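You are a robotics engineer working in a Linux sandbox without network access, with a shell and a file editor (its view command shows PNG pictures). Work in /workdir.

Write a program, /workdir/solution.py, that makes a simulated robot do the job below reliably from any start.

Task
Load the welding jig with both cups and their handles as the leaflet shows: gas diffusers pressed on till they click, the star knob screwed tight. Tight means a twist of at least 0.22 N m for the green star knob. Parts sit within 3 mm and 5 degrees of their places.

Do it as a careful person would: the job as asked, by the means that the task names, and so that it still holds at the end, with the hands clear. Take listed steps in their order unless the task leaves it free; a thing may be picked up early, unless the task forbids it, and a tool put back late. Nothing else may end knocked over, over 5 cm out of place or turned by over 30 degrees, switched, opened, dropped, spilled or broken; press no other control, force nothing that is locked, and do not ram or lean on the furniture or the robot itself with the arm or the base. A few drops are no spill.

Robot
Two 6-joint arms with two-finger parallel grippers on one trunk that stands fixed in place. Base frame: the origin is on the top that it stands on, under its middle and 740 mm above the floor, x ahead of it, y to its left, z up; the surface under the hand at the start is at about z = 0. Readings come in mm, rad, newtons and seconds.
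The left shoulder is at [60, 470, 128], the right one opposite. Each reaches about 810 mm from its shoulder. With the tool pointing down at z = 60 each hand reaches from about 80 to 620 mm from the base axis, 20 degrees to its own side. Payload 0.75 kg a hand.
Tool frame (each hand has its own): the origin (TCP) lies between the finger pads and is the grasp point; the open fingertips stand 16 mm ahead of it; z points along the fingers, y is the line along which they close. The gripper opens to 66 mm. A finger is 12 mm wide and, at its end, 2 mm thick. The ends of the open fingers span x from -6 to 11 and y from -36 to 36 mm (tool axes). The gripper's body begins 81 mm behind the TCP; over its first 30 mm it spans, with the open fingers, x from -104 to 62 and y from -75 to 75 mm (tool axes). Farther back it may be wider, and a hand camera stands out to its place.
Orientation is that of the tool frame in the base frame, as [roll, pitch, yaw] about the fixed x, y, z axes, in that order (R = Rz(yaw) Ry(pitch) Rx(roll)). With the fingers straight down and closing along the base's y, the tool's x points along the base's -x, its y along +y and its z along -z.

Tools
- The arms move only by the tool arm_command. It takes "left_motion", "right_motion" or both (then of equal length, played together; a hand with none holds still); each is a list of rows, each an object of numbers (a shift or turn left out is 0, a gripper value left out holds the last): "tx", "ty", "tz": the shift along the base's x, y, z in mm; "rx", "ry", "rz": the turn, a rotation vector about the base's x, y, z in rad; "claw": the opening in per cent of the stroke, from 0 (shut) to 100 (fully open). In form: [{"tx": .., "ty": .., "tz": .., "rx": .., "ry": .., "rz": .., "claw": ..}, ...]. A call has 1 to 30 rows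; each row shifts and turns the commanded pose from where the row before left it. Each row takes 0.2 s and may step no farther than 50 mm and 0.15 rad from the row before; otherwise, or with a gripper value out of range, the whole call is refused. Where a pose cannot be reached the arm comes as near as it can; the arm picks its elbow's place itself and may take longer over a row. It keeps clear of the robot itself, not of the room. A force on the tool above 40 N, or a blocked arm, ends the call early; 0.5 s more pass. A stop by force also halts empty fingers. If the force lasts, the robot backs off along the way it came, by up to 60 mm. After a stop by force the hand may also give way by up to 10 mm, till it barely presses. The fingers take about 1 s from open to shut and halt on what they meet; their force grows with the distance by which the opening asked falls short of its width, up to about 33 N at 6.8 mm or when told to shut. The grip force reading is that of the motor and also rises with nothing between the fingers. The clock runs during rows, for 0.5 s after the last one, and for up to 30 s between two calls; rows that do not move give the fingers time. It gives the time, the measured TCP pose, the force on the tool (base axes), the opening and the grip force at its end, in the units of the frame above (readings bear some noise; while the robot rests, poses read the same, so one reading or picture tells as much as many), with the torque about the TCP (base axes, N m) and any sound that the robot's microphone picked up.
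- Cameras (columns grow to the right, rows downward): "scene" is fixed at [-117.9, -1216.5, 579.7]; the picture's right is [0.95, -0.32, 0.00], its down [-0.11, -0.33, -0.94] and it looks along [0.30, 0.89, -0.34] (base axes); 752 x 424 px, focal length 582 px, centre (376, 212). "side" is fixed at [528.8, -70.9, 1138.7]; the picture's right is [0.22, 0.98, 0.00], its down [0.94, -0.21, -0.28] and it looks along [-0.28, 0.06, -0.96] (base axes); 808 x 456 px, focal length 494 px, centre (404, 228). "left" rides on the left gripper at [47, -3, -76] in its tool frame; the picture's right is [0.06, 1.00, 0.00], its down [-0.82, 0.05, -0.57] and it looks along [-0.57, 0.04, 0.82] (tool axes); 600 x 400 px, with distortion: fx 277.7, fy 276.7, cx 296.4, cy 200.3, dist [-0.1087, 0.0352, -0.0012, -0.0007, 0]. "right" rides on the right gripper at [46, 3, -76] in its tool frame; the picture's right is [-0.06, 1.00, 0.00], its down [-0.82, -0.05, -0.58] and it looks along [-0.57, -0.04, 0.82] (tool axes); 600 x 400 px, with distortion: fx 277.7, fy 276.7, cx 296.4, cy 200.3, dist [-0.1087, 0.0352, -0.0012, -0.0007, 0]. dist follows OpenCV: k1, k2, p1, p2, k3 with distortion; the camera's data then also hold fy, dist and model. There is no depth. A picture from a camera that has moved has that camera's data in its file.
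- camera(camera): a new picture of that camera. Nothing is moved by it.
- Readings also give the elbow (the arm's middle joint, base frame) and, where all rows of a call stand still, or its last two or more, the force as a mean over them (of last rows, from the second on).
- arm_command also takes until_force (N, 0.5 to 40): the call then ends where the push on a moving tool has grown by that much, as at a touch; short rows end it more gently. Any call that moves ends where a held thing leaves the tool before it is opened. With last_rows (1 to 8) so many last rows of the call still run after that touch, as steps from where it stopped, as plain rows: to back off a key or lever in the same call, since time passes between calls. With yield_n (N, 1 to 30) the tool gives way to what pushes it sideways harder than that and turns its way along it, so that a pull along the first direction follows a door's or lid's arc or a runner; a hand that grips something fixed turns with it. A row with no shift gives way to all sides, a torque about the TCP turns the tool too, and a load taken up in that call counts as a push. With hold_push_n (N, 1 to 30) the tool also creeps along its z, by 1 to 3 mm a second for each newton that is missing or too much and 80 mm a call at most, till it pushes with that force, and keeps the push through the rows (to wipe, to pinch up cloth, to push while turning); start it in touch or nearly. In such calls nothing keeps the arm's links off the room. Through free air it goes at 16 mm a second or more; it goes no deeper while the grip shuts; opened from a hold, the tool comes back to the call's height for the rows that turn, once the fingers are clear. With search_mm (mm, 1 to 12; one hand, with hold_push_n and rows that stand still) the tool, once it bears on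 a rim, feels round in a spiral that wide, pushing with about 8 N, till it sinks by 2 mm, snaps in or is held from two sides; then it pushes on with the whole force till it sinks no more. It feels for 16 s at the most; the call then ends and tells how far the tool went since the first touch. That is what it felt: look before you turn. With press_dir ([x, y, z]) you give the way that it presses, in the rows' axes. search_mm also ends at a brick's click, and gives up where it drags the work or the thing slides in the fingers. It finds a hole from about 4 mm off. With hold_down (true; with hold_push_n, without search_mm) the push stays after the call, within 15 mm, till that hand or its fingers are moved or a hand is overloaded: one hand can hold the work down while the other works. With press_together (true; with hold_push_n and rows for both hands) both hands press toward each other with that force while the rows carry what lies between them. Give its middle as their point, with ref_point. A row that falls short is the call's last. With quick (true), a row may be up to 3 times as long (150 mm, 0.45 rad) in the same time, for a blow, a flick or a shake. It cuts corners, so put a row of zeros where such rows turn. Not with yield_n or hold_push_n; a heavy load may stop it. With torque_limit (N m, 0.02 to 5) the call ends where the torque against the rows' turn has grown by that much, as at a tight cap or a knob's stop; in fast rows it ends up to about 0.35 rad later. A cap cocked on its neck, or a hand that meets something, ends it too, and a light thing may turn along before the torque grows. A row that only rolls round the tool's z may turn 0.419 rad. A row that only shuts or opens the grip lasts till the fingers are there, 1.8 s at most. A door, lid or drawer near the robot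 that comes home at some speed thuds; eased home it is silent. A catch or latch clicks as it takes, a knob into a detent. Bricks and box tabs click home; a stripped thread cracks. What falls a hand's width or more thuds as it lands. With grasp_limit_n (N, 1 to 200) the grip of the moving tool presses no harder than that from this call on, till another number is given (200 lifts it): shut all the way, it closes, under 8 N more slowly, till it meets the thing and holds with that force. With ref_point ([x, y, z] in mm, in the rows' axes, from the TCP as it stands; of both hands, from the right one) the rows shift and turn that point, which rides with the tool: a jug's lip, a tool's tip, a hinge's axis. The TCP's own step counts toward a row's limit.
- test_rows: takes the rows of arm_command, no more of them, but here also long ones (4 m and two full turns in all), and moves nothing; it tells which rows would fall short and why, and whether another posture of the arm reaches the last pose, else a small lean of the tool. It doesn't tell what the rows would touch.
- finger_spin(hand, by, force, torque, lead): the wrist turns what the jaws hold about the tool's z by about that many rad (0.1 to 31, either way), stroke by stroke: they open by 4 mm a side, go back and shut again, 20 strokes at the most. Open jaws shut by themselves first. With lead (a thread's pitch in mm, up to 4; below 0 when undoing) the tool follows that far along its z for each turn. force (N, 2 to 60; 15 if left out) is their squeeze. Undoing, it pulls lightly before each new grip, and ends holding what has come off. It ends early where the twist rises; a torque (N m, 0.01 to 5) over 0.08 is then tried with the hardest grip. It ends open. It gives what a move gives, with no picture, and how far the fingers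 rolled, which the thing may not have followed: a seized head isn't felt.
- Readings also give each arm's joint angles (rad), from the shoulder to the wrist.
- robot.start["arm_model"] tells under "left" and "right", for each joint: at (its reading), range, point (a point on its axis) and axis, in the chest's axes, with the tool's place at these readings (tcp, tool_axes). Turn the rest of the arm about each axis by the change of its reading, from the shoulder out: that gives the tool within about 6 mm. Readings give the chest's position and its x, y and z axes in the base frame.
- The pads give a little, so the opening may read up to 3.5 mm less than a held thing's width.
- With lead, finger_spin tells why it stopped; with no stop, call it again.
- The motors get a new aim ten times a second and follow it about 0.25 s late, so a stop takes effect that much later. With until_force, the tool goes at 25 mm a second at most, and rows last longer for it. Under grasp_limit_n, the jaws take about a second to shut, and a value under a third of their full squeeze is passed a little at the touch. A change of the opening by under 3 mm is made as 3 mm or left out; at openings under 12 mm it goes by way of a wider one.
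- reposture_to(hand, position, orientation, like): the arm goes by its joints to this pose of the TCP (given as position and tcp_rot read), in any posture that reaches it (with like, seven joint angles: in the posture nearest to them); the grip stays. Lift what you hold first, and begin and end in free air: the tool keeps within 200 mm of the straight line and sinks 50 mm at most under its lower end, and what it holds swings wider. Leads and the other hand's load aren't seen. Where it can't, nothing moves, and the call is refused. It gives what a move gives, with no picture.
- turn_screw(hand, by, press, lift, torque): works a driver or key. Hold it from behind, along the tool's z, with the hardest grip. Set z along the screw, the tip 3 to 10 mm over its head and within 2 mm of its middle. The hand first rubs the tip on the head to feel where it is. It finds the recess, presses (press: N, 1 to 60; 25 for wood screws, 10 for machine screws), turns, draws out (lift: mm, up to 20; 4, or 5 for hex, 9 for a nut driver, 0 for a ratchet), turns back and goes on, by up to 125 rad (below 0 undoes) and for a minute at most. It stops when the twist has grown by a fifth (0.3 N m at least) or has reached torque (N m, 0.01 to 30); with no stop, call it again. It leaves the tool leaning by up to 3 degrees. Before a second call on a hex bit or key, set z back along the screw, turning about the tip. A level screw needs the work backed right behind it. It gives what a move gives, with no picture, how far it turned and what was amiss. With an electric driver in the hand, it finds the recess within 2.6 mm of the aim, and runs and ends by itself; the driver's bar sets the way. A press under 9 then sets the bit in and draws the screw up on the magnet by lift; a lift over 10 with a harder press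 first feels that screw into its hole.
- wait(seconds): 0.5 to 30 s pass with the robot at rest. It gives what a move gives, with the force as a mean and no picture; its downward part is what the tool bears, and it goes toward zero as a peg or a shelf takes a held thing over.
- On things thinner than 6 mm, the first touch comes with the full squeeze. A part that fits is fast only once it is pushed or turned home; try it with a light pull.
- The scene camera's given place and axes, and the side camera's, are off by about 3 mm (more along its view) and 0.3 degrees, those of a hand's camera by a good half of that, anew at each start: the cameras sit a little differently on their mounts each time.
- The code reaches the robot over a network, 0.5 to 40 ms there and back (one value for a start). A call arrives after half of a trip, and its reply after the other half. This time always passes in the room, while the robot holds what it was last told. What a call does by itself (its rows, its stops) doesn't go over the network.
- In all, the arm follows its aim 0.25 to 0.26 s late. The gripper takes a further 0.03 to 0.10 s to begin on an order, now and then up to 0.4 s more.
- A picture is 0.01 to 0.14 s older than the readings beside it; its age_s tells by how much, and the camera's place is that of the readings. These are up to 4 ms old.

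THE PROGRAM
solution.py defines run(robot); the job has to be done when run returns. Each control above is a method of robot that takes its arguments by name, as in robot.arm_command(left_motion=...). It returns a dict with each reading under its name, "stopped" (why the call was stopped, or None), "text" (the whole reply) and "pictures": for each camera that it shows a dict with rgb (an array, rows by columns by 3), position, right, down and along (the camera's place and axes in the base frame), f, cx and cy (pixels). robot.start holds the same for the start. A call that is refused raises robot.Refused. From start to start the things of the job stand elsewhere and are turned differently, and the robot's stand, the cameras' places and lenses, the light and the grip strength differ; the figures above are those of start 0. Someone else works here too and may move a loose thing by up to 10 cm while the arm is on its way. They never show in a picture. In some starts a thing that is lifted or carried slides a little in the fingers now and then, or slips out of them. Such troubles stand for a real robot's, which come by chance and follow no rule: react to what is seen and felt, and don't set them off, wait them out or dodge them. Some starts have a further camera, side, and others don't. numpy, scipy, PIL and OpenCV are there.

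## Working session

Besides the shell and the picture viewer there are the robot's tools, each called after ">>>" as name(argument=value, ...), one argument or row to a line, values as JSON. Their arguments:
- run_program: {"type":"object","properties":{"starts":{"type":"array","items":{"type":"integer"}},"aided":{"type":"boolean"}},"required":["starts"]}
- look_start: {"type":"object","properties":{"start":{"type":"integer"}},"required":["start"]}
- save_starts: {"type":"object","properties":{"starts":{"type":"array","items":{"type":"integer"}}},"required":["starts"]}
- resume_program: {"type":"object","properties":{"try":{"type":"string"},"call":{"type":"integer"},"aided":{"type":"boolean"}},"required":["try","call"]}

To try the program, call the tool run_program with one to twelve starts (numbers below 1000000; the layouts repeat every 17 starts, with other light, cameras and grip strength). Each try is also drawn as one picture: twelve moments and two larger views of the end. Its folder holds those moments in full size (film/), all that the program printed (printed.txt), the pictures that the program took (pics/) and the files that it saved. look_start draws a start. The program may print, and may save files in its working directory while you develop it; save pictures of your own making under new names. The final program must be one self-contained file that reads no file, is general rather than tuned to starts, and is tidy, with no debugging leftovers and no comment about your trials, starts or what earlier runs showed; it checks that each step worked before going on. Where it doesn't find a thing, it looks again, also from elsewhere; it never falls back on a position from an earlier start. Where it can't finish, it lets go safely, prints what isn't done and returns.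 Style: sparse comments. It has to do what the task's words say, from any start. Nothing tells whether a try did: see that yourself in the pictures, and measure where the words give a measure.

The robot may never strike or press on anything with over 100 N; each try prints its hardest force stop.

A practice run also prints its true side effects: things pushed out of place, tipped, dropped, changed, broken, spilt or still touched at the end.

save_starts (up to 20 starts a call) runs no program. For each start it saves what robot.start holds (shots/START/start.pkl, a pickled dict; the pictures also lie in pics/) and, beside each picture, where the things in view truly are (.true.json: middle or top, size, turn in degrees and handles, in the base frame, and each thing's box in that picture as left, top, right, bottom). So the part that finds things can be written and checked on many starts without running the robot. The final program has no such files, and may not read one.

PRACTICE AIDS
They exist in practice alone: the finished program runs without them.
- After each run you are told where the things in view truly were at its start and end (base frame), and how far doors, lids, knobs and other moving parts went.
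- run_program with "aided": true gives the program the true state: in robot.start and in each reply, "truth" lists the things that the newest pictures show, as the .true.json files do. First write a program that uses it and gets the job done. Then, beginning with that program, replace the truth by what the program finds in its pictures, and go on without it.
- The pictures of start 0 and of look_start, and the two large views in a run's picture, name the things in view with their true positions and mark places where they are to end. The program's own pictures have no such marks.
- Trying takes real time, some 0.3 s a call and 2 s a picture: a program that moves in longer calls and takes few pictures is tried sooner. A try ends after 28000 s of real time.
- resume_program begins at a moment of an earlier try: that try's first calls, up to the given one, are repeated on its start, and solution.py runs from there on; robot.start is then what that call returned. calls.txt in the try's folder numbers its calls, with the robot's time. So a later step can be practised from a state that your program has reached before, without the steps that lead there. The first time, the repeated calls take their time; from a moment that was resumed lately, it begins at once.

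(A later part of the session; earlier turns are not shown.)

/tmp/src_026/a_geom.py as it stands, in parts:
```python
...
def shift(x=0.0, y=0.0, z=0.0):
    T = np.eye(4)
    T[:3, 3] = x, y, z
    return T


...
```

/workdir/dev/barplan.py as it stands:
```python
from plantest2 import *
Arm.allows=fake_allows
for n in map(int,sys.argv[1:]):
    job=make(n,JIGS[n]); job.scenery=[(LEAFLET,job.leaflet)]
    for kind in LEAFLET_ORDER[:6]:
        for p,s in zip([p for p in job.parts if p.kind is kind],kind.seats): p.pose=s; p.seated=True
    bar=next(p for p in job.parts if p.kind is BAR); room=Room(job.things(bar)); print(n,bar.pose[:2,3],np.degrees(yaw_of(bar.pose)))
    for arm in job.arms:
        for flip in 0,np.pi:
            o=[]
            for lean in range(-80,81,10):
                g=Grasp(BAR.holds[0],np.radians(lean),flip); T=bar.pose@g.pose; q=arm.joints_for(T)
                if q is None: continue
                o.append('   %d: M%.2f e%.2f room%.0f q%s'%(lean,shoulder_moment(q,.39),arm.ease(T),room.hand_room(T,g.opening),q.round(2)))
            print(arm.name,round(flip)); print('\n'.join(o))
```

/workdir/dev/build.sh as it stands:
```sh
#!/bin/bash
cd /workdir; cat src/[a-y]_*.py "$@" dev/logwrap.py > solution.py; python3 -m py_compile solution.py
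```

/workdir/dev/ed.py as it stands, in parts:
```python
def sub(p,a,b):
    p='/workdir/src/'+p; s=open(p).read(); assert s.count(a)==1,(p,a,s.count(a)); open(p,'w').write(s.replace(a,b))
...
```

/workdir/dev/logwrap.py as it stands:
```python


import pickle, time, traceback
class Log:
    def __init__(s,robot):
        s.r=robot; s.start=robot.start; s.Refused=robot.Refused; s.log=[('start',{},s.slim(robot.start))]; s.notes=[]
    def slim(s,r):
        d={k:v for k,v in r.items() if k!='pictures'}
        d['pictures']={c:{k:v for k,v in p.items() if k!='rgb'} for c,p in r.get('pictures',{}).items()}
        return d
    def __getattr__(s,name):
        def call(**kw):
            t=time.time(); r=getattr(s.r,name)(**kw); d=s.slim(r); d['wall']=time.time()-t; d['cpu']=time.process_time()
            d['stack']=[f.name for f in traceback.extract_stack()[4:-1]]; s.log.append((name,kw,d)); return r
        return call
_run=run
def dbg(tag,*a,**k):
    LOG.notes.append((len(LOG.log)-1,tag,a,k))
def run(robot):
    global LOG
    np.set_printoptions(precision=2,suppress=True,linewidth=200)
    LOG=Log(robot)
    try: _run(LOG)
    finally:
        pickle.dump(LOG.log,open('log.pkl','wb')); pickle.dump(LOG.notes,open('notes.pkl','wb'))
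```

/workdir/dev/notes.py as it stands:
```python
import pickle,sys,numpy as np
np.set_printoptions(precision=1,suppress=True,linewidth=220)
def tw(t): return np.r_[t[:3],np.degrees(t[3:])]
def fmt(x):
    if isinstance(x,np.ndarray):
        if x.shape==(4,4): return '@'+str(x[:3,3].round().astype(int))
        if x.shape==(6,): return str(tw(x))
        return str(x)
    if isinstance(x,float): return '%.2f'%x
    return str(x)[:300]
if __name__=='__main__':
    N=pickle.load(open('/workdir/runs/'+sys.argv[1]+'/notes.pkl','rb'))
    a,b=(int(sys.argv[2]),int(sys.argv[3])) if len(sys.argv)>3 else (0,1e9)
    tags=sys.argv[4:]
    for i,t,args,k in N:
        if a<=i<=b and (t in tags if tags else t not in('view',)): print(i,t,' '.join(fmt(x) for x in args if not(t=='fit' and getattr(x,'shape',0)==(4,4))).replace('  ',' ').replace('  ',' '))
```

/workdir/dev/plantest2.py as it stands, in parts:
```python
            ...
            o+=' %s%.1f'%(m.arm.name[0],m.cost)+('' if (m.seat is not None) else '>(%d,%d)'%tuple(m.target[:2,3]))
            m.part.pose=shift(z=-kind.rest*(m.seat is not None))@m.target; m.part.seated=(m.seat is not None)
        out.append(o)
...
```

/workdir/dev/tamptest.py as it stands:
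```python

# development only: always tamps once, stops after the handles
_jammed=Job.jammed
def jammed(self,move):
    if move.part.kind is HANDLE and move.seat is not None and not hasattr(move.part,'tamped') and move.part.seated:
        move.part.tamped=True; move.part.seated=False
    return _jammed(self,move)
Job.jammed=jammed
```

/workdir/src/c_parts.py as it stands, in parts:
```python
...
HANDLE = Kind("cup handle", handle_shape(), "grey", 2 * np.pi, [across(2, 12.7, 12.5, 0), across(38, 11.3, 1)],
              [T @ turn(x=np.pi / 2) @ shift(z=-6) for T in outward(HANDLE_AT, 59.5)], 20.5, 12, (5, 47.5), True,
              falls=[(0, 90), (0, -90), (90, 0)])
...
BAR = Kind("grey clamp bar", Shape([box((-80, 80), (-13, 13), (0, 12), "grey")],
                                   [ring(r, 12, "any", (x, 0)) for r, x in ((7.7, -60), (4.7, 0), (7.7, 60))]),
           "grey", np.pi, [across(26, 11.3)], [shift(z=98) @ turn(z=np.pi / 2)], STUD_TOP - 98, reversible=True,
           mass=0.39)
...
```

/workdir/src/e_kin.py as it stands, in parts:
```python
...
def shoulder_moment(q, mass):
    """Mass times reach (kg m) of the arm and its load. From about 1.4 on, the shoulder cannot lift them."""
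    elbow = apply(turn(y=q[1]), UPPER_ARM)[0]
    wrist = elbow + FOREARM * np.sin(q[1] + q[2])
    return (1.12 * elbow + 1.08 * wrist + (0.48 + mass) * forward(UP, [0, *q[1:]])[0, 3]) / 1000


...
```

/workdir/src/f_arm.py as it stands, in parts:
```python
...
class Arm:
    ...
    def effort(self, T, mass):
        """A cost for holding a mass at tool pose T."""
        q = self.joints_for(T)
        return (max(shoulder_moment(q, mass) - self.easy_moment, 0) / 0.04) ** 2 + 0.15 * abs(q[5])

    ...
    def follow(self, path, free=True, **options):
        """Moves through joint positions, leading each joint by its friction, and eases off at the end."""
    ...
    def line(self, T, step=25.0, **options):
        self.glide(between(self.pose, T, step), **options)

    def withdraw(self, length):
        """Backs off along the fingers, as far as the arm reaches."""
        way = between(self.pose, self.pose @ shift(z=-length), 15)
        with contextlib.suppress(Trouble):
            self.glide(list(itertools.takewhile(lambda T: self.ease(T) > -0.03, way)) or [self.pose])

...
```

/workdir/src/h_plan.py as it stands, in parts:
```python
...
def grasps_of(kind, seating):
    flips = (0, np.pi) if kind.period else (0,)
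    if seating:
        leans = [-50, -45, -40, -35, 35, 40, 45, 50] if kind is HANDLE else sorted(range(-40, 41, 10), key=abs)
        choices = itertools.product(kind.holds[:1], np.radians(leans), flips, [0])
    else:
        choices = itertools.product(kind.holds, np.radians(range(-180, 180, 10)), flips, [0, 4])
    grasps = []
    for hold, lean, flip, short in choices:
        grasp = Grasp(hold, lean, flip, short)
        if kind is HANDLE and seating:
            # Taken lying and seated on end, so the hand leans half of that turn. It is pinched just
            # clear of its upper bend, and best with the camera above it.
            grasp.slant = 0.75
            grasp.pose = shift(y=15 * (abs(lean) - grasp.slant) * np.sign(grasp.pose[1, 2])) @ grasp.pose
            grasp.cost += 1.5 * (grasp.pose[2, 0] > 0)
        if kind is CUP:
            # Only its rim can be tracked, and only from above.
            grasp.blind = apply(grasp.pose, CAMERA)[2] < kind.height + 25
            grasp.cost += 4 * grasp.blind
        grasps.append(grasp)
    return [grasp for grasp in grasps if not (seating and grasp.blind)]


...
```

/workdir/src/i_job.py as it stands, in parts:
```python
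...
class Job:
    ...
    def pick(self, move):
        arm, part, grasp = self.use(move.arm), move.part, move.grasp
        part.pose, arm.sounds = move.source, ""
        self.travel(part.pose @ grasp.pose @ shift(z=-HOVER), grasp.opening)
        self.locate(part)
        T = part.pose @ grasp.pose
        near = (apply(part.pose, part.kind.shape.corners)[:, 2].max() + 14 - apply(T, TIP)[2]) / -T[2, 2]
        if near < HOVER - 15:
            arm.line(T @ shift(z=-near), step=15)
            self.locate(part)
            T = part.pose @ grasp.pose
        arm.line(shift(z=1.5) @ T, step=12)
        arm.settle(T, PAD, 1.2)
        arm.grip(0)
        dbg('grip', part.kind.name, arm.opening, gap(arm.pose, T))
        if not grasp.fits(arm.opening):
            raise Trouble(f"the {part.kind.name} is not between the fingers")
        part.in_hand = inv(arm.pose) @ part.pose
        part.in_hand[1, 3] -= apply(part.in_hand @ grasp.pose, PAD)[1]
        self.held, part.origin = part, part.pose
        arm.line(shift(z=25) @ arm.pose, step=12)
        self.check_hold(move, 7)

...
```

>>> resume_program(
  try="030_start47",
  call=540,
  aided=true,
)

```text
start 47: the program ran to its end; ended at 749 s after 7 calls; force stops 3, the hardest at 40 N; side effects: cj bridge is still touched; picture: runs/034_start47/film.png
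truly, at the start (base frame, mm): copper nest middle [367.0, 250.0, 9.0], turned -49.0 degrees; blue handle block middle [520.0, 169.0, 23.0], turned 179.0 degrees; small steel cup middle [321.0, 93.0, 31.0], turned -24.0 degrees; small cup handle middle [330.0, 173.0, 6.0], turned 72.0 degrees; red pressure disc middle [202.0, 133.0, 16.0], turned -75.0 degrees; copper nest middle [423.0, -198.0, 9.0], turned -75.0 degrees; blue handle block middle [225.0, -524.0, 23.0], turned 86.0 degrees; small steel cup middle [427.0, -326.0, 31.0], turned 175.0 degrees; small cup handle middle [405.0, -411.0, 6.0], turned -91.0 degrees; red pressure disc middle [390.0, -517.0, 16.0], turned -14.0 degrees; grey clamp bar middle [489.0, 48.0, 6.0], turned -91.0 degrees; brass collar middle [436.0, 36.0, 6.0], turned 40.0 degrees; gas diffuser middle [116.0, 257.0, 27.0], turned 80.0 degrees; gas diffuser middle [209.0, -609.0, 27.0], turned -45.0 degrees; green star knob middle [508.0, -410.0, 12.0], turned 51.0 degrees; leaflet middle [650.0, -245.0, 133.0], turned -90.0 degrees
truly, at the end (base frame, mm): copper nest middle [310.0, -90.0, 25.0], turned 72.0 degrees; blue handle block middle [310.0, -45.0, 39.0], turned 91.0 degrees; small steel cup middle [310.0, -210.0, 57.0], turned 7.0 degrees; small cup handle middle [311.0, -52.0, 60.0], turned 92.0 degrees; red pressure disc middle [310.0, -210.0, 98.0], turned -105.0 degrees; copper nest middle [310.0, -210.0, 25.0], turned -149.0 degrees; blue handle block middle [310.0, -255.0, 39.0], turned -90.0 degrees; small steel cup middle [310.0, -90.0, 57.0], turned 54.0 degrees; small cup handle middle [310.0, -248.0, 60.0], turned -92.0 degrees; red pressure disc middle [310.0, -90.0, 98.0], turned 61.0 degrees; grey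 clamp bar middle [489.0, 49.0, 6.0], turned -91.0 degrees; brass collar middle [436.0, 36.0, 6.0], turned 40.0 degrees; gas diffuser middle [353.0, -50.0, 48.0], turned -132.0 degrees; gas diffuser middle [353.0, -250.0, 48.0], turned -12.0 degrees; green star knob middle [508.0, -410.0, 12.0], turned 51.0 degrees; espresso mug middle [673.0, 207.0, 31.0], turned -75.0 degrees
0.02 1.5015302034558948 1.4994574709834552 [-0.    -0.003  0.003 -0.007  0.006 -0.001] 1.7000000000000455 [493.6  33.8  21.4] the right arm stopped: stopped in row 6 (right hand): the force on the tool pass
0.012 1.5061894550058637 1.5053479816135134 [ 0.    -0.004 -0.003 -0.005  0.007  0.002] 2.6000000000000227 [496.5  37.1  23.9] the right arm stopped: stopped in row 11 (right hand): the force on the tool pas
0.035 1.4954992845503838 1.4935528429960991 [-0.001 -0.003  0.005  0.     0.001 -0.002] 1.2999999999999545 [491.9  32.9  21.5] the right arm stopped: stopped in row 5 (right hand): the force on the tool pass
```

>>> resume_program(
  try="030_start51",
  call=471,
  aided=true,
)

```text
start 51: the program ran to its end; ended at 704 s after 8 calls; force stops 0; side effects: cj bridge is still touched; picture: runs/035_start51/film.png
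truly, at the start (base frame, mm): copper nest middle [162.0, 162.0, 9.0], turned 32.0 degrees; blue handle block middle [462.0, 143.0, 23.0], turned 159.0 degrees; small steel cup middle [285.0, 236.0, 31.0], turned 16.0 degrees; small cup handle middle [392.0, 301.0, 6.0], turned 47.0 degrees; red pressure disc middle [478.0, 313.0, 16.0], turned -73.0 degrees; copper nest middle [361.0, -269.0, 9.0], turned 174.0 degrees; blue handle block middle [357.0, -357.0, 23.0], turned -50.0 degrees; small steel cup middle [288.0, -368.0, 31.0], turned 104.0 degrees; small cup handle middle [462.0, -286.0, 6.0], turned -111.0 degrees; red pressure disc middle [497.0, -354.0, 16.0], turned 99.0 degrees; grey clamp bar middle [447.0, 11.0, 6.0], turned -135.0 degrees; brass collar middle [265.0, 147.0, 6.0], turned -109.0 degrees; gas diffuser middle [215.0, 385.0, 27.0], turned -49.0 degrees; gas diffuser middle [169.0, -290.0, 27.0], turned -10.0 degrees; green star knob middle [439.0, -176.0, 12.0], turned 177.0 degrees; leaflet middle [653.0, -69.0, 133.0], turned -88.0 degrees
truly, at the end (base frame, mm): copper nest middle [310.0, 10.0, 25.0], turned 137.0 degrees; blue handle block middle [310.0, 55.0, 39.0], turned 89.0 degrees; small steel cup middle [310.0, 10.0, 57.0], turned -33.0 degrees; small cup handle middle [310.0, -148.0, 60.0], turned -92.0 degrees; red pressure disc middle [310.0, 10.0, 98.0], turned -118.0 degrees; copper nest middle [310.0, -110.0, 25.0], turned 99.0 degrees; blue handle block middle [310.0, -156.0, 39.0], turned -89.0 degrees; small steel cup middle [310.0, -109.0, 57.0], turned 168.0 degrees; small cup handle middle [310.0, 48.0, 60.0], turned 92.0 degrees; red pressure disc middle [311.0, -110.0, 98.0], turned 144.0 degrees; grey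 clamp bar middle [447.0, 10.0, 6.0], turned -135.0 degrees; brass collar middle [265.0, 147.0, 6.0], turned -109.0 degrees; gas diffuser middle [353.0, 50.0, 48.0], turned -19.0 degrees; gas diffuser middle [353.0, -150.0, 48.0], turned -92.0 degrees; green star knob middle [439.0, -176.0, 12.0], turned 177.0 degrees; leaflet middle [653.0, -69.0, 133.0], turned -88.0 degrees
0.02 1.4208250369260327 1.2535579854761534 [-0.    -0.379 -0.004  0.005  0.009 -0.003] 5.2000000000000455 [436.2  17.2 261.1] 
0.012 1.418805983566608 1.2443347716663968 [ 0.001 -0.386 -0.004  0.002  0.007 -0.004] 8.700000000000045 [436.5  14.7 268.4] 
0.035 1.420491265789694 1.2587029465731447 [ 0.    -0.369 -0.007  0.007  0.005 -0.009] 3.5 [436.3  19.3 259.3]
```

>>> resume_program(
  try="030_start41",
  call=571,
  aided=true,
)

```text
start 41: the program ran to its end; ended at 752 s after 8 calls; force stops 0; side effects: cj bridge is still touched; picture: runs/036_start41/film.png
truly, at the start (base frame, mm): copper nest middle [285.0, 424.0, 9.0], turned 45.0 degrees; blue handle block middle [366.0, 147.0, 23.0], turned -55.0 degrees; small steel cup middle [358.0, 292.0, 31.0], turned -64.0 degrees; small cup handle middle [481.0, 157.0, 6.0], turned 82.0 degrees; red pressure disc middle [560.0, 240.0, 16.0], turned -5.0 degrees; copper nest middle [321.0, -286.0, 9.0], turned -161.0 degrees; blue handle block middle [572.0, -389.0, 23.0], turned 161.0 degrees; small steel cup middle [197.0, -447.0, 31.0], turned 96.0 degrees; small cup handle middle [423.0, -316.0, 6.0], turned -92.0 degrees; red pressure disc middle [170.0, -308.0, 16.0], turned 11.0 degrees; grey clamp bar middle [480.0, -21.0, 6.0], turned -81.0 degrees; brass collar middle [293.0, 231.0, 6.0], turned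 -27.0 degrees; gas diffuser middle [115.0, 2.0, 27.0], turned -15.0 degrees; gas diffuser middle [131.0, -192.0, 27.0], turned -82.0 degrees; green star knob middle [558.0, -445.0, 12.0], turned -2.0 degrees; leaflet middle [649.0, -47.0, 133.0], turned -85.0 degrees
truly, at the end (base frame, mm): copper nest middle [310.0, 10.0, 25.0], turned 104.0 degrees; blue handle block middle [310.0, 55.0, 39.0], turned 90.0 degrees; small steel cup middle [310.0, 10.0, 57.0], turned -154.0 degrees; small cup handle middle [309.0, -148.0, 60.0], turned -90.0 degrees; red pressure disc middle [310.0, 10.0, 98.0], turned -49.0 degrees; copper nest middle [310.0, -110.0, 25.0], turned 106.0 degrees; blue handle block middle [310.0, -155.0, 39.0], turned -90.0 degrees; small steel cup middle [310.0, -109.0, 57.0], turned 170.0 degrees; small cup handle middle [309.0, 49.0, 60.0], turned 90.0 degrees; red pressure disc middle [310.0, -109.0, 98.0], turned 11.0 degrees; grey clamp bar middle [482.0, -22.0, 6.0], turned -81.0 degrees; brass collar middle [293.0, 231.0, 6.0], turned -27.0 degrees; gas diffuser middle [353.0, 50.0, 48.0], turned 60.0 degrees; gas diffuser middle [353.0, -150.0, 48.0], turned -172.0 degrees; green star knob middle [558.0, -445.0, 12.0], turned -2.0 degrees; leaflet middle [649.0, -47.0, 133.0], turned -85.0 degrees
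0.02 1.4320070617908696 1.2769223291885796 [ 0.006 -0.386 -0.002 -0.009  0.005  0.007] 5.300000000000068 [475.5 -19.6 250.6] 
0.012 1.4302421670191798 1.2739243743924935 [ 0.006 -0.386 -0.008 -0.01   0.012  0.004] 8.5 [475.  -21.5 252.5] 
0.035 1.4273419830906664 1.2763709065916133 [ 0.005 -0.377 -0.    -0.009  0.011  0.004] 3.3999999999999773 [474.  -21.8 243.2]
```

```bash
cd /workdir/dev && export OMP_NUM_THREADS=1 && python3 - <<'E'
from ed import *
sub('f_arm.py','self.easy_moment, 0) / 0.04) ** 2','self.easy_moment, 0) / 0.05) ** 2')
sub('f_arm.py','''    def withdraw(self, length):''','''    def lift(self, mass):
        """Lifts a load clear. A hard-pressed shoulder cannot start again, so it halts only with strength to spare."""
        path = [self.q - [0, angle, 0, 0, 0, 0] for angle in np.arange(0.02, 0.45, 0.02)]
        path = [q for q in path if shoulder_moment(q, mass) > self.easy_moment + 0.04]
        if len(path) > 3:
            self.follow(path)
        else:
            self.line(shift(z=25) @ self.pose, step=12)

    def withdraw(self, length):''')
sub('i_job.py','''        arm.line(shift(z=25) @ arm.pose, step=12)
''','''        arm.lift(part.kind.mass)
''')
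sub('h_plan.py','''        leans = [-50, -45, -40, -35, 35, 40, 45, 50] if kind is HANDLE else sorted(range(-40, 41, 10), key=abs)
        choices = itertools.product(kind.holds[:1], np.radians(leans), flips, [0])''','''        leans = {HANDLE: [-50, -45, -40, -35, 35, 40, 45, 50], BAR: range(-40, 41, 5)}.get(kind, range(-40, 41, 10))
        choices = itertools.product(kind.holds[:1], np.radians(sorted(leans, key=abs)), flips, [0])''')
E
sed -i 's/job.scenery=\[(LEAFLET,job.leaflet)\]$/job.scenery=[(LEAFLET,job.leaflet)] if job.leaflet is not None else []/' barplan.py
sed -i "s/            m.part.pose=shift(z=-kind.rest/            if kind.mass>0.2: o+='[%.2f %.2f]'%tuple(shoulder_moment(m.arm.joints_for(P@m.grasp.pose),kind.mass) for P in (m.source,m.target))\n&/" plantest2.py
cd ..; dev/build.sh dev/tamptest.py; cd dev;  (python3 plantest2.py 0 1 2 3 4 5 6 7 8 > /tmp/p1 2>&1 & python3 plantest2.py 9 10 11 12 13 14 15 16 > /tmp/p2 2>&1; wait; cat /tmp/p1 /tmp/p2 | sed 's/bl:.*ba:/ba:/')
```

```text
 0 ne: r0.9[0.89 0.99] l1.0[0.79 1.21] ba: r12.4[1.42 1.05] co: l1.7 kn: r0.8 0.35 13s
 1 ne: r0.9[1.11 0.89] r1.1[1.27 1.18] ba: r0.1[0.38 1.05] co: l2.6 kn: r0.1 0.61 9s
 2 ne: r1.0[0.29 0.97] l1.0[0.70 0.96] ba: r0.1[0.54 1.19] co: r4.2 kn: r0.8 0.34 16s
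 3 ne: l1.0[1.10 1.03] r3.6[1.31 1.01] ba: l0.5[0.52 1.21] co: l0.9 kn: r0.7 0.18 11s
 4 ne: l1.0[0.28 0.91] r1.0[0.78 1.14] ba: l1.3[1.27 1.00] co: l0.2 kn: r1.7 0.52 14s
 5 ne: r0.9[0.68 0.81] l1.0[1.14 1.25] ba: r0.7[1.28 0.95] co: l2.5 kn: l2.3 0.65 11s
 6 ne: r1.0[1.19 0.90] l1.0[1.03 1.16] ba: r1.1[1.26 1.00] co: l1.7 kn: r0.1 0.54 9s
 7 ne: r0.9[0.78 0.99] l1.0[0.53 1.21] ba: r11.5[1.40 0.94] co: l1.8 kn: r0.7 0.37 13s
 8 ne: l0.9[0.62 1.00] r1.0[0.46 1.20] ba: l1.1[1.29 1.12] co: l0.2 kn: r1.5 0.33 10s
 9 ne: l1.0[1.13 1.20] r1.1[1.22 0.99] ba: r2.8[1.30 1.02] co: l1.8 kn: r0.7 0.37 11s
10 ne: r0.9[0.31 0.89] l1.7[0.65 1.25] ba: r1.7[1.27 0.99] co: r0.2 kn: r0.1 0.61 12s
11 ne: r1.0[1.09 0.81] l1.0[0.35 1.26] ba: r0.8[1.27 0.92] co: l2.5 kn: r0.0 0.65 12s
12 ne: r0.9[1.03 0.91] l1.0[0.96 1.14] ba: r0.1[1.19 1.11] co: r0.2 kn: r0.0 0.51 11s
13 ne: r0.9[1.13 0.79] l2.8[1.06 1.29] ba: l12.9>(-146,272)[1.35 1.09] r3.6[1.30 0.76] co: r2.4 kn: r0.1 0.67 14s
14 ne: l1.0[0.51 0.85] r1.0[0.73 1.09] ba: l0.2[1.13 1.05] co: l0.3 kn: r1.5 0.61 11s
15 ne: l1.0[1.19 0.81] r1.0[0.50 1.26] ba: r3.0[1.08 1.29] co: l0.3 kn: r2.3 0.65 16s
16 ne: l1.0[0.66 0.84] r1.0[0.84 1.09] ba: l0.1[1.20 1.05] co: l0.2 kn: r1.7 0.61 13s
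```

>>> run_program(
  starts=[41,47,51,23],
  aided=true,
)

```text
start 41: the program ran to its end; ended at 893 s after 666 calls; force stops 0; side effects: none; picture: runs/037_start41/film.png
truly, at the start (base frame, mm): copper nest middle [285.0, 424.0, 9.0], turned 45.0 degrees; blue handle block middle [366.0, 147.0, 23.0], turned -55.0 degrees; small steel cup middle [358.0, 292.0, 31.0], turned -64.0 degrees; small cup handle middle [481.0, 157.0, 6.0], turned 82.0 degrees; red pressure disc middle [560.0, 240.0, 16.0], turned -5.0 degrees; copper nest middle [321.0, -286.0, 9.0], turned -161.0 degrees; blue handle block middle [572.0, -389.0, 23.0], turned 161.0 degrees; small steel cup middle [197.0, -447.0, 31.0], turned 96.0 degrees; small cup handle middle [423.0, -316.0, 6.0], turned -92.0 degrees; red pressure disc middle [170.0, -308.0, 16.0], turned 11.0 degrees; grey clamp bar middle [480.0, -21.0, 6.0], turned -81.0 degrees; brass collar middle [293.0, 231.0, 6.0], turned -27.0 degrees; gas diffuser middle [115.0, 2.0, 27.0], turned -15.0 degrees; gas diffuser middle [131.0, -192.0, 27.0], turned -82.0 degrees; green star knob middle [558.0, -445.0, 12.0], turned -2.0 degrees; leaflet middle [649.0, -47.0, 133.0], turned -85.0 degrees
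truly, at the end (base frame, mm): copper nest middle [310.0, 10.0, 25.0], turned 105.0 degrees; blue handle block middle [310.0, 55.0, 39.0], turned 90.0 degrees; small steel cup middle [310.0, 10.0, 57.0], turned -155.0 degrees; small cup handle middle [310.0, -148.0, 60.0], turned -91.0 degrees; red pressure disc middle [310.0, 10.0, 98.0], turned -50.0 degrees; copper nest middle [310.0, -110.0, 25.0], turned 124.0 degrees; blue handle block middle [310.0, -156.0, 39.0], turned -90.0 degrees; small steel cup middle [310.0, -110.0, 57.0], turned 171.0 degrees; small cup handle middle [309.0, 49.0, 60.0], turned 90.0 degrees; red pressure disc middle [310.0, -110.0, 98.0], turned 11.0 degrees; grey clamp bar middle [310.0, -50.0, 104.0], turned -90.0 degrees; brass collar middle [310.0, -50.0, 116.0], turned -13.0 degrees; gas diffuser middle [353.0, 50.0, 48.0], turned 60.0 degrees; gas diffuser middle [353.0, -150.0, 48.0], turned -172.0 degrees; green star knob middle [310.0, -50.0, 134.0], turned 5.0 degrees
the copper nest does not lie where it did
All parts are seated.
The star knob is tight.

start 47: the program ran to its end; ended at 885 s after 676 calls; force stops 0; side effects: none; picture: runs/037_start47/film.png
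truly, at the start (base frame, mm): copper nest middle [367.0, 250.0, 9.0], turned -49.0 degrees; blue handle block middle [520.0, 169.0, 23.0], turned 179.0 degrees; small steel cup middle [321.0, 93.0, 31.0], turned -24.0 degrees; small cup handle middle [330.0, 173.0, 6.0], turned 72.0 degrees; red pressure disc middle [202.0, 133.0, 16.0], turned -75.0 degrees; copper nest middle [423.0, -198.0, 9.0], turned -75.0 degrees; blue handle block middle [225.0, -524.0, 23.0], turned 86.0 degrees; small steel cup middle [427.0, -326.0, 31.0], turned 175.0 degrees; small cup handle middle [405.0, -411.0, 6.0], turned -91.0 degrees; red pressure disc middle [390.0, -517.0, 16.0], turned -14.0 degrees; grey clamp bar middle [489.0, 48.0, 6.0], turned -91.0 degrees; brass collar middle [436.0, 36.0, 6.0], turned 40.0 degrees; gas diffuser middle [116.0, 257.0, 27.0], turned 80.0 degrees; gas diffuser middle [209.0, -609.0, 27.0], turned -45.0 degrees; green star knob middle [508.0, -410.0, 12.0], turned 51.0 degrees; leaflet middle [650.0, -245.0, 133.0], turned -90.0 degrees
truly, at the end (base frame, mm): copper nest middle [310.0, -90.0, 25.0], turned 146.0 degrees; blue handle block middle [310.0, -44.0, 39.0], turned 90.0 degrees; small steel cup middle [310.0, -90.0, 57.0], turned 81.0 degrees; small cup handle middle [310.0, -52.0, 60.0], turned 93.0 degrees; red pressure disc middle [311.0, -210.0, 98.0], turned -105.0 degrees; copper nest middle [310.0, -210.0, 25.0], turned -146.0 degrees; blue handle block middle [310.0, -256.0, 39.0], turned -90.0 degrees; small steel cup middle [310.0, -210.0, 57.0], turned -109.0 degrees; small cup handle middle [310.0, -249.0, 60.0], turned -92.0 degrees; red pressure disc middle [310.0, -91.0, 98.0], turned 61.0 degrees; grey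 clamp bar middle [310.0, -150.0, 104.0], turned 90.0 degrees; brass collar middle [310.0, -150.0, 116.0], turned 41.0 degrees; gas diffuser middle [353.0, -50.0, 48.0], turned -130.0 degrees; gas diffuser middle [353.0, -250.0, 48.0], turned -15.0 degrees; green star knob middle [310.0, -150.0, 134.0], turned -58.0 degrees
All parts are seated.
The star knob is tight.

start 51: the program ran to its end; ended at 819 s after 561 calls; force stops 0; side effects: none; picture: runs/037_start51/film.png
truly, at the start (base frame, mm): copper nest middle [162.0, 162.0, 9.0], turned 32.0 degrees; blue handle block middle [462.0, 143.0, 23.0], turned 159.0 degrees; small steel cup middle [285.0, 236.0, 31.0], turned 16.0 degrees; small cup handle middle [392.0, 301.0, 6.0], turned 47.0 degrees; red pressure disc middle [478.0, 313.0, 16.0], turned -73.0 degrees; copper nest middle [361.0, -269.0, 9.0], turned 174.0 degrees; blue handle block middle [357.0, -357.0, 23.0], turned -50.0 degrees; small steel cup middle [288.0, -368.0, 31.0], turned 104.0 degrees; small cup handle middle [462.0, -286.0, 6.0], turned -111.0 degrees; red pressure disc middle [497.0, -354.0, 16.0], turned 99.0 degrees; grey clamp bar middle [447.0, 11.0, 6.0], turned -135.0 degrees; brass collar middle [265.0, 147.0, 6.0], turned -109.0 degrees; gas diffuser middle [215.0, 385.0, 27.0], turned -49.0 degrees; gas diffuser middle [169.0, -290.0, 27.0], turned -10.0 degrees; green star knob middle [439.0, -176.0, 12.0], turned 177.0 degrees; leaflet middle [653.0, -69.0, 133.0], turned -88.0 degrees
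truly, at the end (base frame, mm): copper nest middle [310.0, 10.0, 25.0], turned 136.0 degrees; blue handle block middle [310.0, 56.0, 39.0], turned 90.0 degrees; small steel cup middle [310.0, 10.0, 57.0], turned -29.0 degrees; small cup handle middle [310.0, -148.0, 60.0], turned -92.0 degrees; red pressure disc middle [310.0, 10.0, 98.0], turned -118.0 degrees; copper nest middle [310.0, -110.0, 25.0], turned 86.0 degrees; blue handle block middle [310.0, -155.0, 39.0], turned -90.0 degrees; small steel cup middle [310.0, -110.0, 57.0], turned 165.0 degrees; small cup handle middle [310.0, 49.0, 60.0], turned 93.0 degrees; red pressure disc middle [311.0, -110.0, 98.0], turned 144.0 degrees; grey clamp bar middle [310.0, -50.0, 104.0], turned -90.0 degrees; brass collar middle [310.0, -50.0, 116.0], turned -108.0 degrees; gas diffuser middle [353.0, 50.0, 48.0], turned -4.0 degrees; gas diffuser middle [353.0, -150.0, 48.0], turned -86.0 degrees; green star knob middle [310.0, -50.0, 134.0], turned 154.0 degrees
the copper nest does not lie where it did
All parts are seated.
The star knob is tight.

start 23: the program ran to its end; ended at 828 s after 572 calls; force stops 0; side effects: none; picture: runs/037_start23/film.png
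truly, at the start (base frame, mm): copper nest middle [323.0, 148.0, 9.0], turned -46.0 degrees; blue handle block middle [183.0, 223.0, 23.0], turned 53.0 degrees; small steel cup middle [225.0, 444.0, 31.0], turned 36.0 degrees; small cup handle middle [447.0, 254.0, 6.0], turned 109.0 degrees; red pressure disc middle [463.0, 332.0, 16.0], turned 72.0 degrees; copper nest middle [440.0, -180.0, 9.0], turned -76.0 degrees; blue handle block middle [310.0, -533.0, 23.0], turned -35.0 degrees; small steel cup middle [126.0, -317.0, 31.0], turned 62.0 degrees; small cup handle middle [387.0, -308.0, 6.0], turned -122.0 degrees; red pressure disc middle [146.0, -209.0, 16.0], turned 94.0 degrees; grey clamp bar middle [390.0, -35.0, 6.0], turned 48.0 degrees; brass collar middle [311.0, 293.0, 6.0], turned -64.0 degrees; gas diffuser middle [421.0, 125.0, 27.0], turned -107.0 degrees; gas diffuser middle [439.0, -307.0, 27.0], turned -46.0 degrees; green star knob middle [307.0, -360.0, 12.0], turned -147.0 degrees; leaflet middle [620.0, -37.0, 133.0], turned -93.0 degrees
truly, at the end (base frame, mm): copper nest middle [260.0, 10.0, 25.0], turned 44.0 degrees; blue handle block middle [260.0, 56.0, 39.0], turned 88.0 degrees; small steel cup middle [260.0, 10.0, 57.0], turned -38.0 degrees; small cup handle middle [260.0, 48.0, 60.0], turned 87.0 degrees; red pressure disc middle [260.0, 9.0, 98.0], turned 26.0 degrees; copper nest middle [260.0, -110.0, 25.0], turned -166.0 degrees; blue handle block middle [260.0, -155.0, 39.0], turned -90.0 degrees; small steel cup middle [260.0, -110.0, 57.0], turned 94.0 degrees; small cup handle middle [260.0, -148.0, 60.0], turned -90.0 degrees; red pressure disc middle [260.0, -110.0, 98.0], turned 94.0 degrees; grey clamp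 bar middle [259.0, -51.0, 104.0], turned 90.0 degrees; brass collar middle [260.0, -50.0, 116.0], turned -63.0 degrees; gas diffuser middle [303.0, 50.0, 48.0], turned -61.0 degrees; gas diffuser middle [303.0, -150.0, 48.0], turned -76.0 degrees; green star knob middle [260.0, -50.0, 134.0], turned -176.0 degrees; espresso mug middle [615.0, 523.0, 31.0], turned 110.0 degrees
the right arm stopped: stopped in row 6 (right hand): the held thing left the tool; the commanded pose is now the measured one
All parts are seated.
The star knob is tight.
```

```bash
cd /workdir/dev && export OMP_NUM_THREADS=1 && cat stats.py | head -50; python3 stats.py 037; ls ../runs/037_start23; tail -5 ../runs/037_start23/printed.txt; for s in 41 47 51 23; do python3 notes.py 037_start$s 0 9999 check | grep handle | grep -v block; done; cd ..; dev/build.sh
```

```text
import sys,glob,pickle,collections,numpy as np
from notes import fmt
runs=sorted(r for a in sys.argv[1:] for r in glob.glob('/workdir/runs/'+a+'*'))
S=collections.defaultdict(list)
for r in runs:
    N=pickle.load(open(r+'/notes.pkl','rb')); n=r.split('start')[-1]
    for k,(i,t,a,_) in enumerate(N):
        if t=='hover':
            f=max([x[2] for x in N[max(k-30,0):k] if x[0]==i and x[1]=='fit'],key=lambda a:a[1]); S['hover',f[0]].append((f[1],n,i))
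        if t in('inhand','check'): S[t,a[0]].append((a[1],n,i))
for k in sorted(S):
    v=sorted(S[k]); print(k[0],k[1].split()[-1],len(v),'med %.2f'%v[len(v)//2][0],' '.join('%.2f(%s:%d)'%x for x in v[:5]))
C=collections.defaultdict(list)
for r in runs:
    for i,t,a,_ in pickle.load(open(r+'/notes.pkl','rb')):
        if t=='check': C[a[0]].append(a[2]*[1,1,1,57.3,57.3,57.3])
        if t=='grip': C['grip '+a[0]].append(np.r_[a[2][:3],a[1],0,0])
for k,v in C.items(): print(k,np.min(v,0),np.max(v,0))
check block 8 med 0.98 0.96(23:184) 0.96(51:171) 0.97(41:193) 0.98(47:160) 0.98(41:171)
check collar 4 med 0.80 0.63(41:592) 0.77(51:492) 0.80(47:609) 0.83(23:506)
check nest 8 med 1.00 0.96(47:120) 0.99(47:95) 1.00(23:99) 1.00(23:123) 1.00(41:126)
check handle 16 med 0.88 0.73(47:403) 0.78(23:350) 0.80(41:434) 0.81(41:497) 0.83(47:396)
check diffuser 8 med 0.94 0.90(51:273) 0.91(23:212) 0.92(41:259) 0.93(23:244) 0.94(47:323)
check knob 8 med 0.97 0.95(51:513) 0.95(23:526) 0.96(51:559) 0.96(47:674) 0.97(41:613)
check bar 4 med 0.93 0.84(41:570) 0.86(47:586) 0.93(23:478) 0.94(51:468)
check disc 8 med 0.99 0.89(41:549) 0.96(41:526) 0.97(47:498) 0.98(23:458) 0.99(51:446)
check cup 8 med 0.95 0.75(47:366) 0.77(41:407) 0.92(23:313) 0.93(23:282) 0.95(51:295)
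hover block 17 med 0.98 0.91(41:152) 0.91(41:154) 0.92(23:128) 0.97(23:130) 0.97(41:174)
hover collar 8 med 0.95 0.78(41:575) 0.87(51:475) 0.92(23:486) 0.94(41:573) 0.95(23:484)
hover nest 20 med 1.00 0.02(51:86) 0.03(41:82) 0.83(47:98) 0.99(47:79) 1.00(23:78)
hover handle 22 med 0.93 0.79(47:374) 0.79(47:376) 0.81(41:415) 0.84(41:445) 0.84(23:357)
hover diffuser 8 med 0.82 0.65(41:302) 0.79(47:270) 0.80(23:187) 0.82(23:215) 0.82(51:245)
hover knob 8 med 0.97 0.93(41:595) 0.95(51:495) 0.95(51:497) 0.97(41:597) 0.97(23:509)
hover bar 10 med 1.00 0.98(47:522) 0.98(41:554) 0.99(47:520) 1.00(47:570) 1.00(23:463)
hover disc 18 med 0.97 0.83(41:511) 0.90(47:456) 0.91(23:438) 0.93(47:458) 0.93(41:529)
hover cup 16 med 0.96 0.74(47:351) 0.88(23:296) 0.89(47:349) 0.89(51:300) 0.91(41:386)
inhand block 35 med 0.90 0.76(41:161) 0.77(41:168) 0.80(41:159) 0.81(41:163) 0.82(47:149)
inhand collar 16 med 0.91 0.70(23:503) 0.73(41:589) 0.81(47:606) 0.83(51:489) 0.84(41:580)
inhand nest 32 med 1.00 0.97(47:86) 0.98(41:139) 0.98(41:147) 0.98(41:137) 0.98(47:84)
inhand handle 38 med 0.91 0.71(51:366) 0.74(41:454) 0.76(51:336) 0.76(41:452) 0.77(51:338)
inhand diffuser 32 med 0.81 0.72(41:240) 0.73(41:318) 0.73(51:250) 0.73(41:307) 0.75(41:311)
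inhand knob 16 med 0.97 0.93(51:510) 0.94(47:621) 0.94(51:504) 0.95(47:626) 0.95(51:506)
inhand bar 18 med 0.97 0.90(47:530) 0.93(41:567) 0.93(47:527) 0.94(41:563) 0.94(41:561)
inhand disc 32 med 0.95 0.84(47:495) 0.88(41:537) 0.89(51:443) 0.89(47:467) 0.89(47:486)
inhand cup 32 med 0.87 0.62(41:391) 0.64(47:358) 0.65(47:360) 0.76(47:363) 0.78(51:312)
grip copper nest [-0.8 -0.8 -1.2 56.9  0.   0. ] [ 0.6  0.3  0.9 58.   0.   0. ]
copper nest [-0.3 -0.2 -0.2 -0.2 -0.2 -0. ] [0.4 0.4 0.5 0.2 0.2 0. ]
grip blue handle block [-0.7 -0.7 -1.2 25.2  0.   0. ] [ 1.   0.5  0.6 29.1  0.   0. ]
blue handle block [ 0.  -0.4 -0.5 -0.6 -0.1 -0.3] [0.4 0.2 0.5 0.  0.3 0.9]
grip gas diffuser [-0.5 -0.6 -0.5 16.9  0.   0. ] [ 0.8  0.6  0.8 17.2  0.   0. ]
gas diffuser [-0.2 -0.  -0.1 -0.4 -1.5 -0. ] [ 0.6  0.2  0.7  0.6 -0.1  0. ]
grip steel cup [-1.  -0.4 -0.7 48.4  0.   0. ] [ 1.1  0.8  0.7 49.   0.   0. ]
steel cup [-0.2 -0.1 -1.3 -0.7 -0.7 -0. ] [0.5 0.4 0.2 0.9 0.3 0. ]
grip cup handle [-1.1 -0.8 -1.7  0.6  0.   0. ] [ 1.4  0.9  0.7 37.1  0.   0. ]
cup handle [-0.7 -0.7 -0.4 -1.7 -0.8 -1.6] [0.2 0.9 1.1 1.  0.1 2.1]
grip red pressure disc [-1.5 -0.5 -1.3 12.7  0.   0. ] [ 1.   0.7  0.2 13.   0.   0. ]
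red pressure disc [-0.  -0.8 -2.  -1.  -0.4 -0. ] [ 1.   0.4 -0.1  0.7  1.3  0. ]
grip grey clamp bar [-0.2 -0.8 -1.1 25.8  0.   0. ] [ 0.6  1.  -0.1 26.   0.   0. ]
grey clamp bar [-0.7 -1.2 -0.3 -0.6 -0.2  0.1] [-0.  -0.2  0.5  0.   0.1  0.3]
grip brass collar [-1.  -0.1 -0.1 20.3  0.   0. ] [-0.4  0.6  0.3 20.8  0.   0. ]
brass collar [-0.3 -0.4 -0.6 -0.8 -0.6 -0. ] [-0.1  0.8 -0.   0.4 -0.1 -0. ]
grip green star knob [-0.6 -0.8 -1.1 37.7  0.   0. ] [-0.1  0.5 -0.  37.8  0.   0. ]
green star knob [-0.5 -0.8  0.1 -0.1 -0.6 -2.3] [0.5 0.4 7.9 0.2 0.2 0.4]
calls.txt
film
film.png
log.pkl
notes.pkl
pics
printed.txt
solution.py
the right arm stopped: stopped in row 6 (right hand): the held thing left the tool; the commanded pose is now the measured one
All parts are seated.
The star knob is tight.
434 check cup handle 0.80 [-0.4 -0.7 -0.4 0.4 -0.3 0.4]
441 check cup handle 0.90 [-0.7 -0.7 -0.4 0. -0.7 0.2]
489 check cup handle 0.87 [-0.1 0.6 0.4 0.1 -0.3 -0.5]
497 check cup handle 0.81 [-0.1 0.6 0. -0.3 0.1 0.2]
396 check cup handle 0.83 [ 0.1 0.5 1.1 -1.7 -0.3 2.1]
403 check cup handle 0.73 [ 0.2 -0.6 0.7 0.1 -0.3 0.3]
445 check cup handle 0.89 [-0.1 0. 0.4 0.8 -0.4 -1.3]
452 check cup handle 0.85 [-0.2 -0. 0.2 0.2 -0.4 -0.2]
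346 check cup handle 0.92 [ 0.2 0.1 0.5 -0.4 -0.1 1.1]
352 check cup handle 0.90 [ 0.2 -0. 1. -0.4 -0.6 0.8]
400 check cup handle 0.94 [ 0.1 0.6 0.6 0.5 -0. -1.5]
407 check cup handle 0.83 [ 0.1 0.6 0.7 -0.1 -0.4 -0.5]
342 check cup handle 0.93 [ 0. -0.2 0.4 1. -0.1 -0.8]
350 check cup handle 0.78 [-0.3 0.9 0.1 -0.4 -0.8 0.3]
374 check cup handle 0.95 [ 0. -0.5 0.2 0.9 0.1 -1.6]
381 check cup handle 0.88 [-0.2 -0.5 0.2 0.1 -0.6 -0.7]
```

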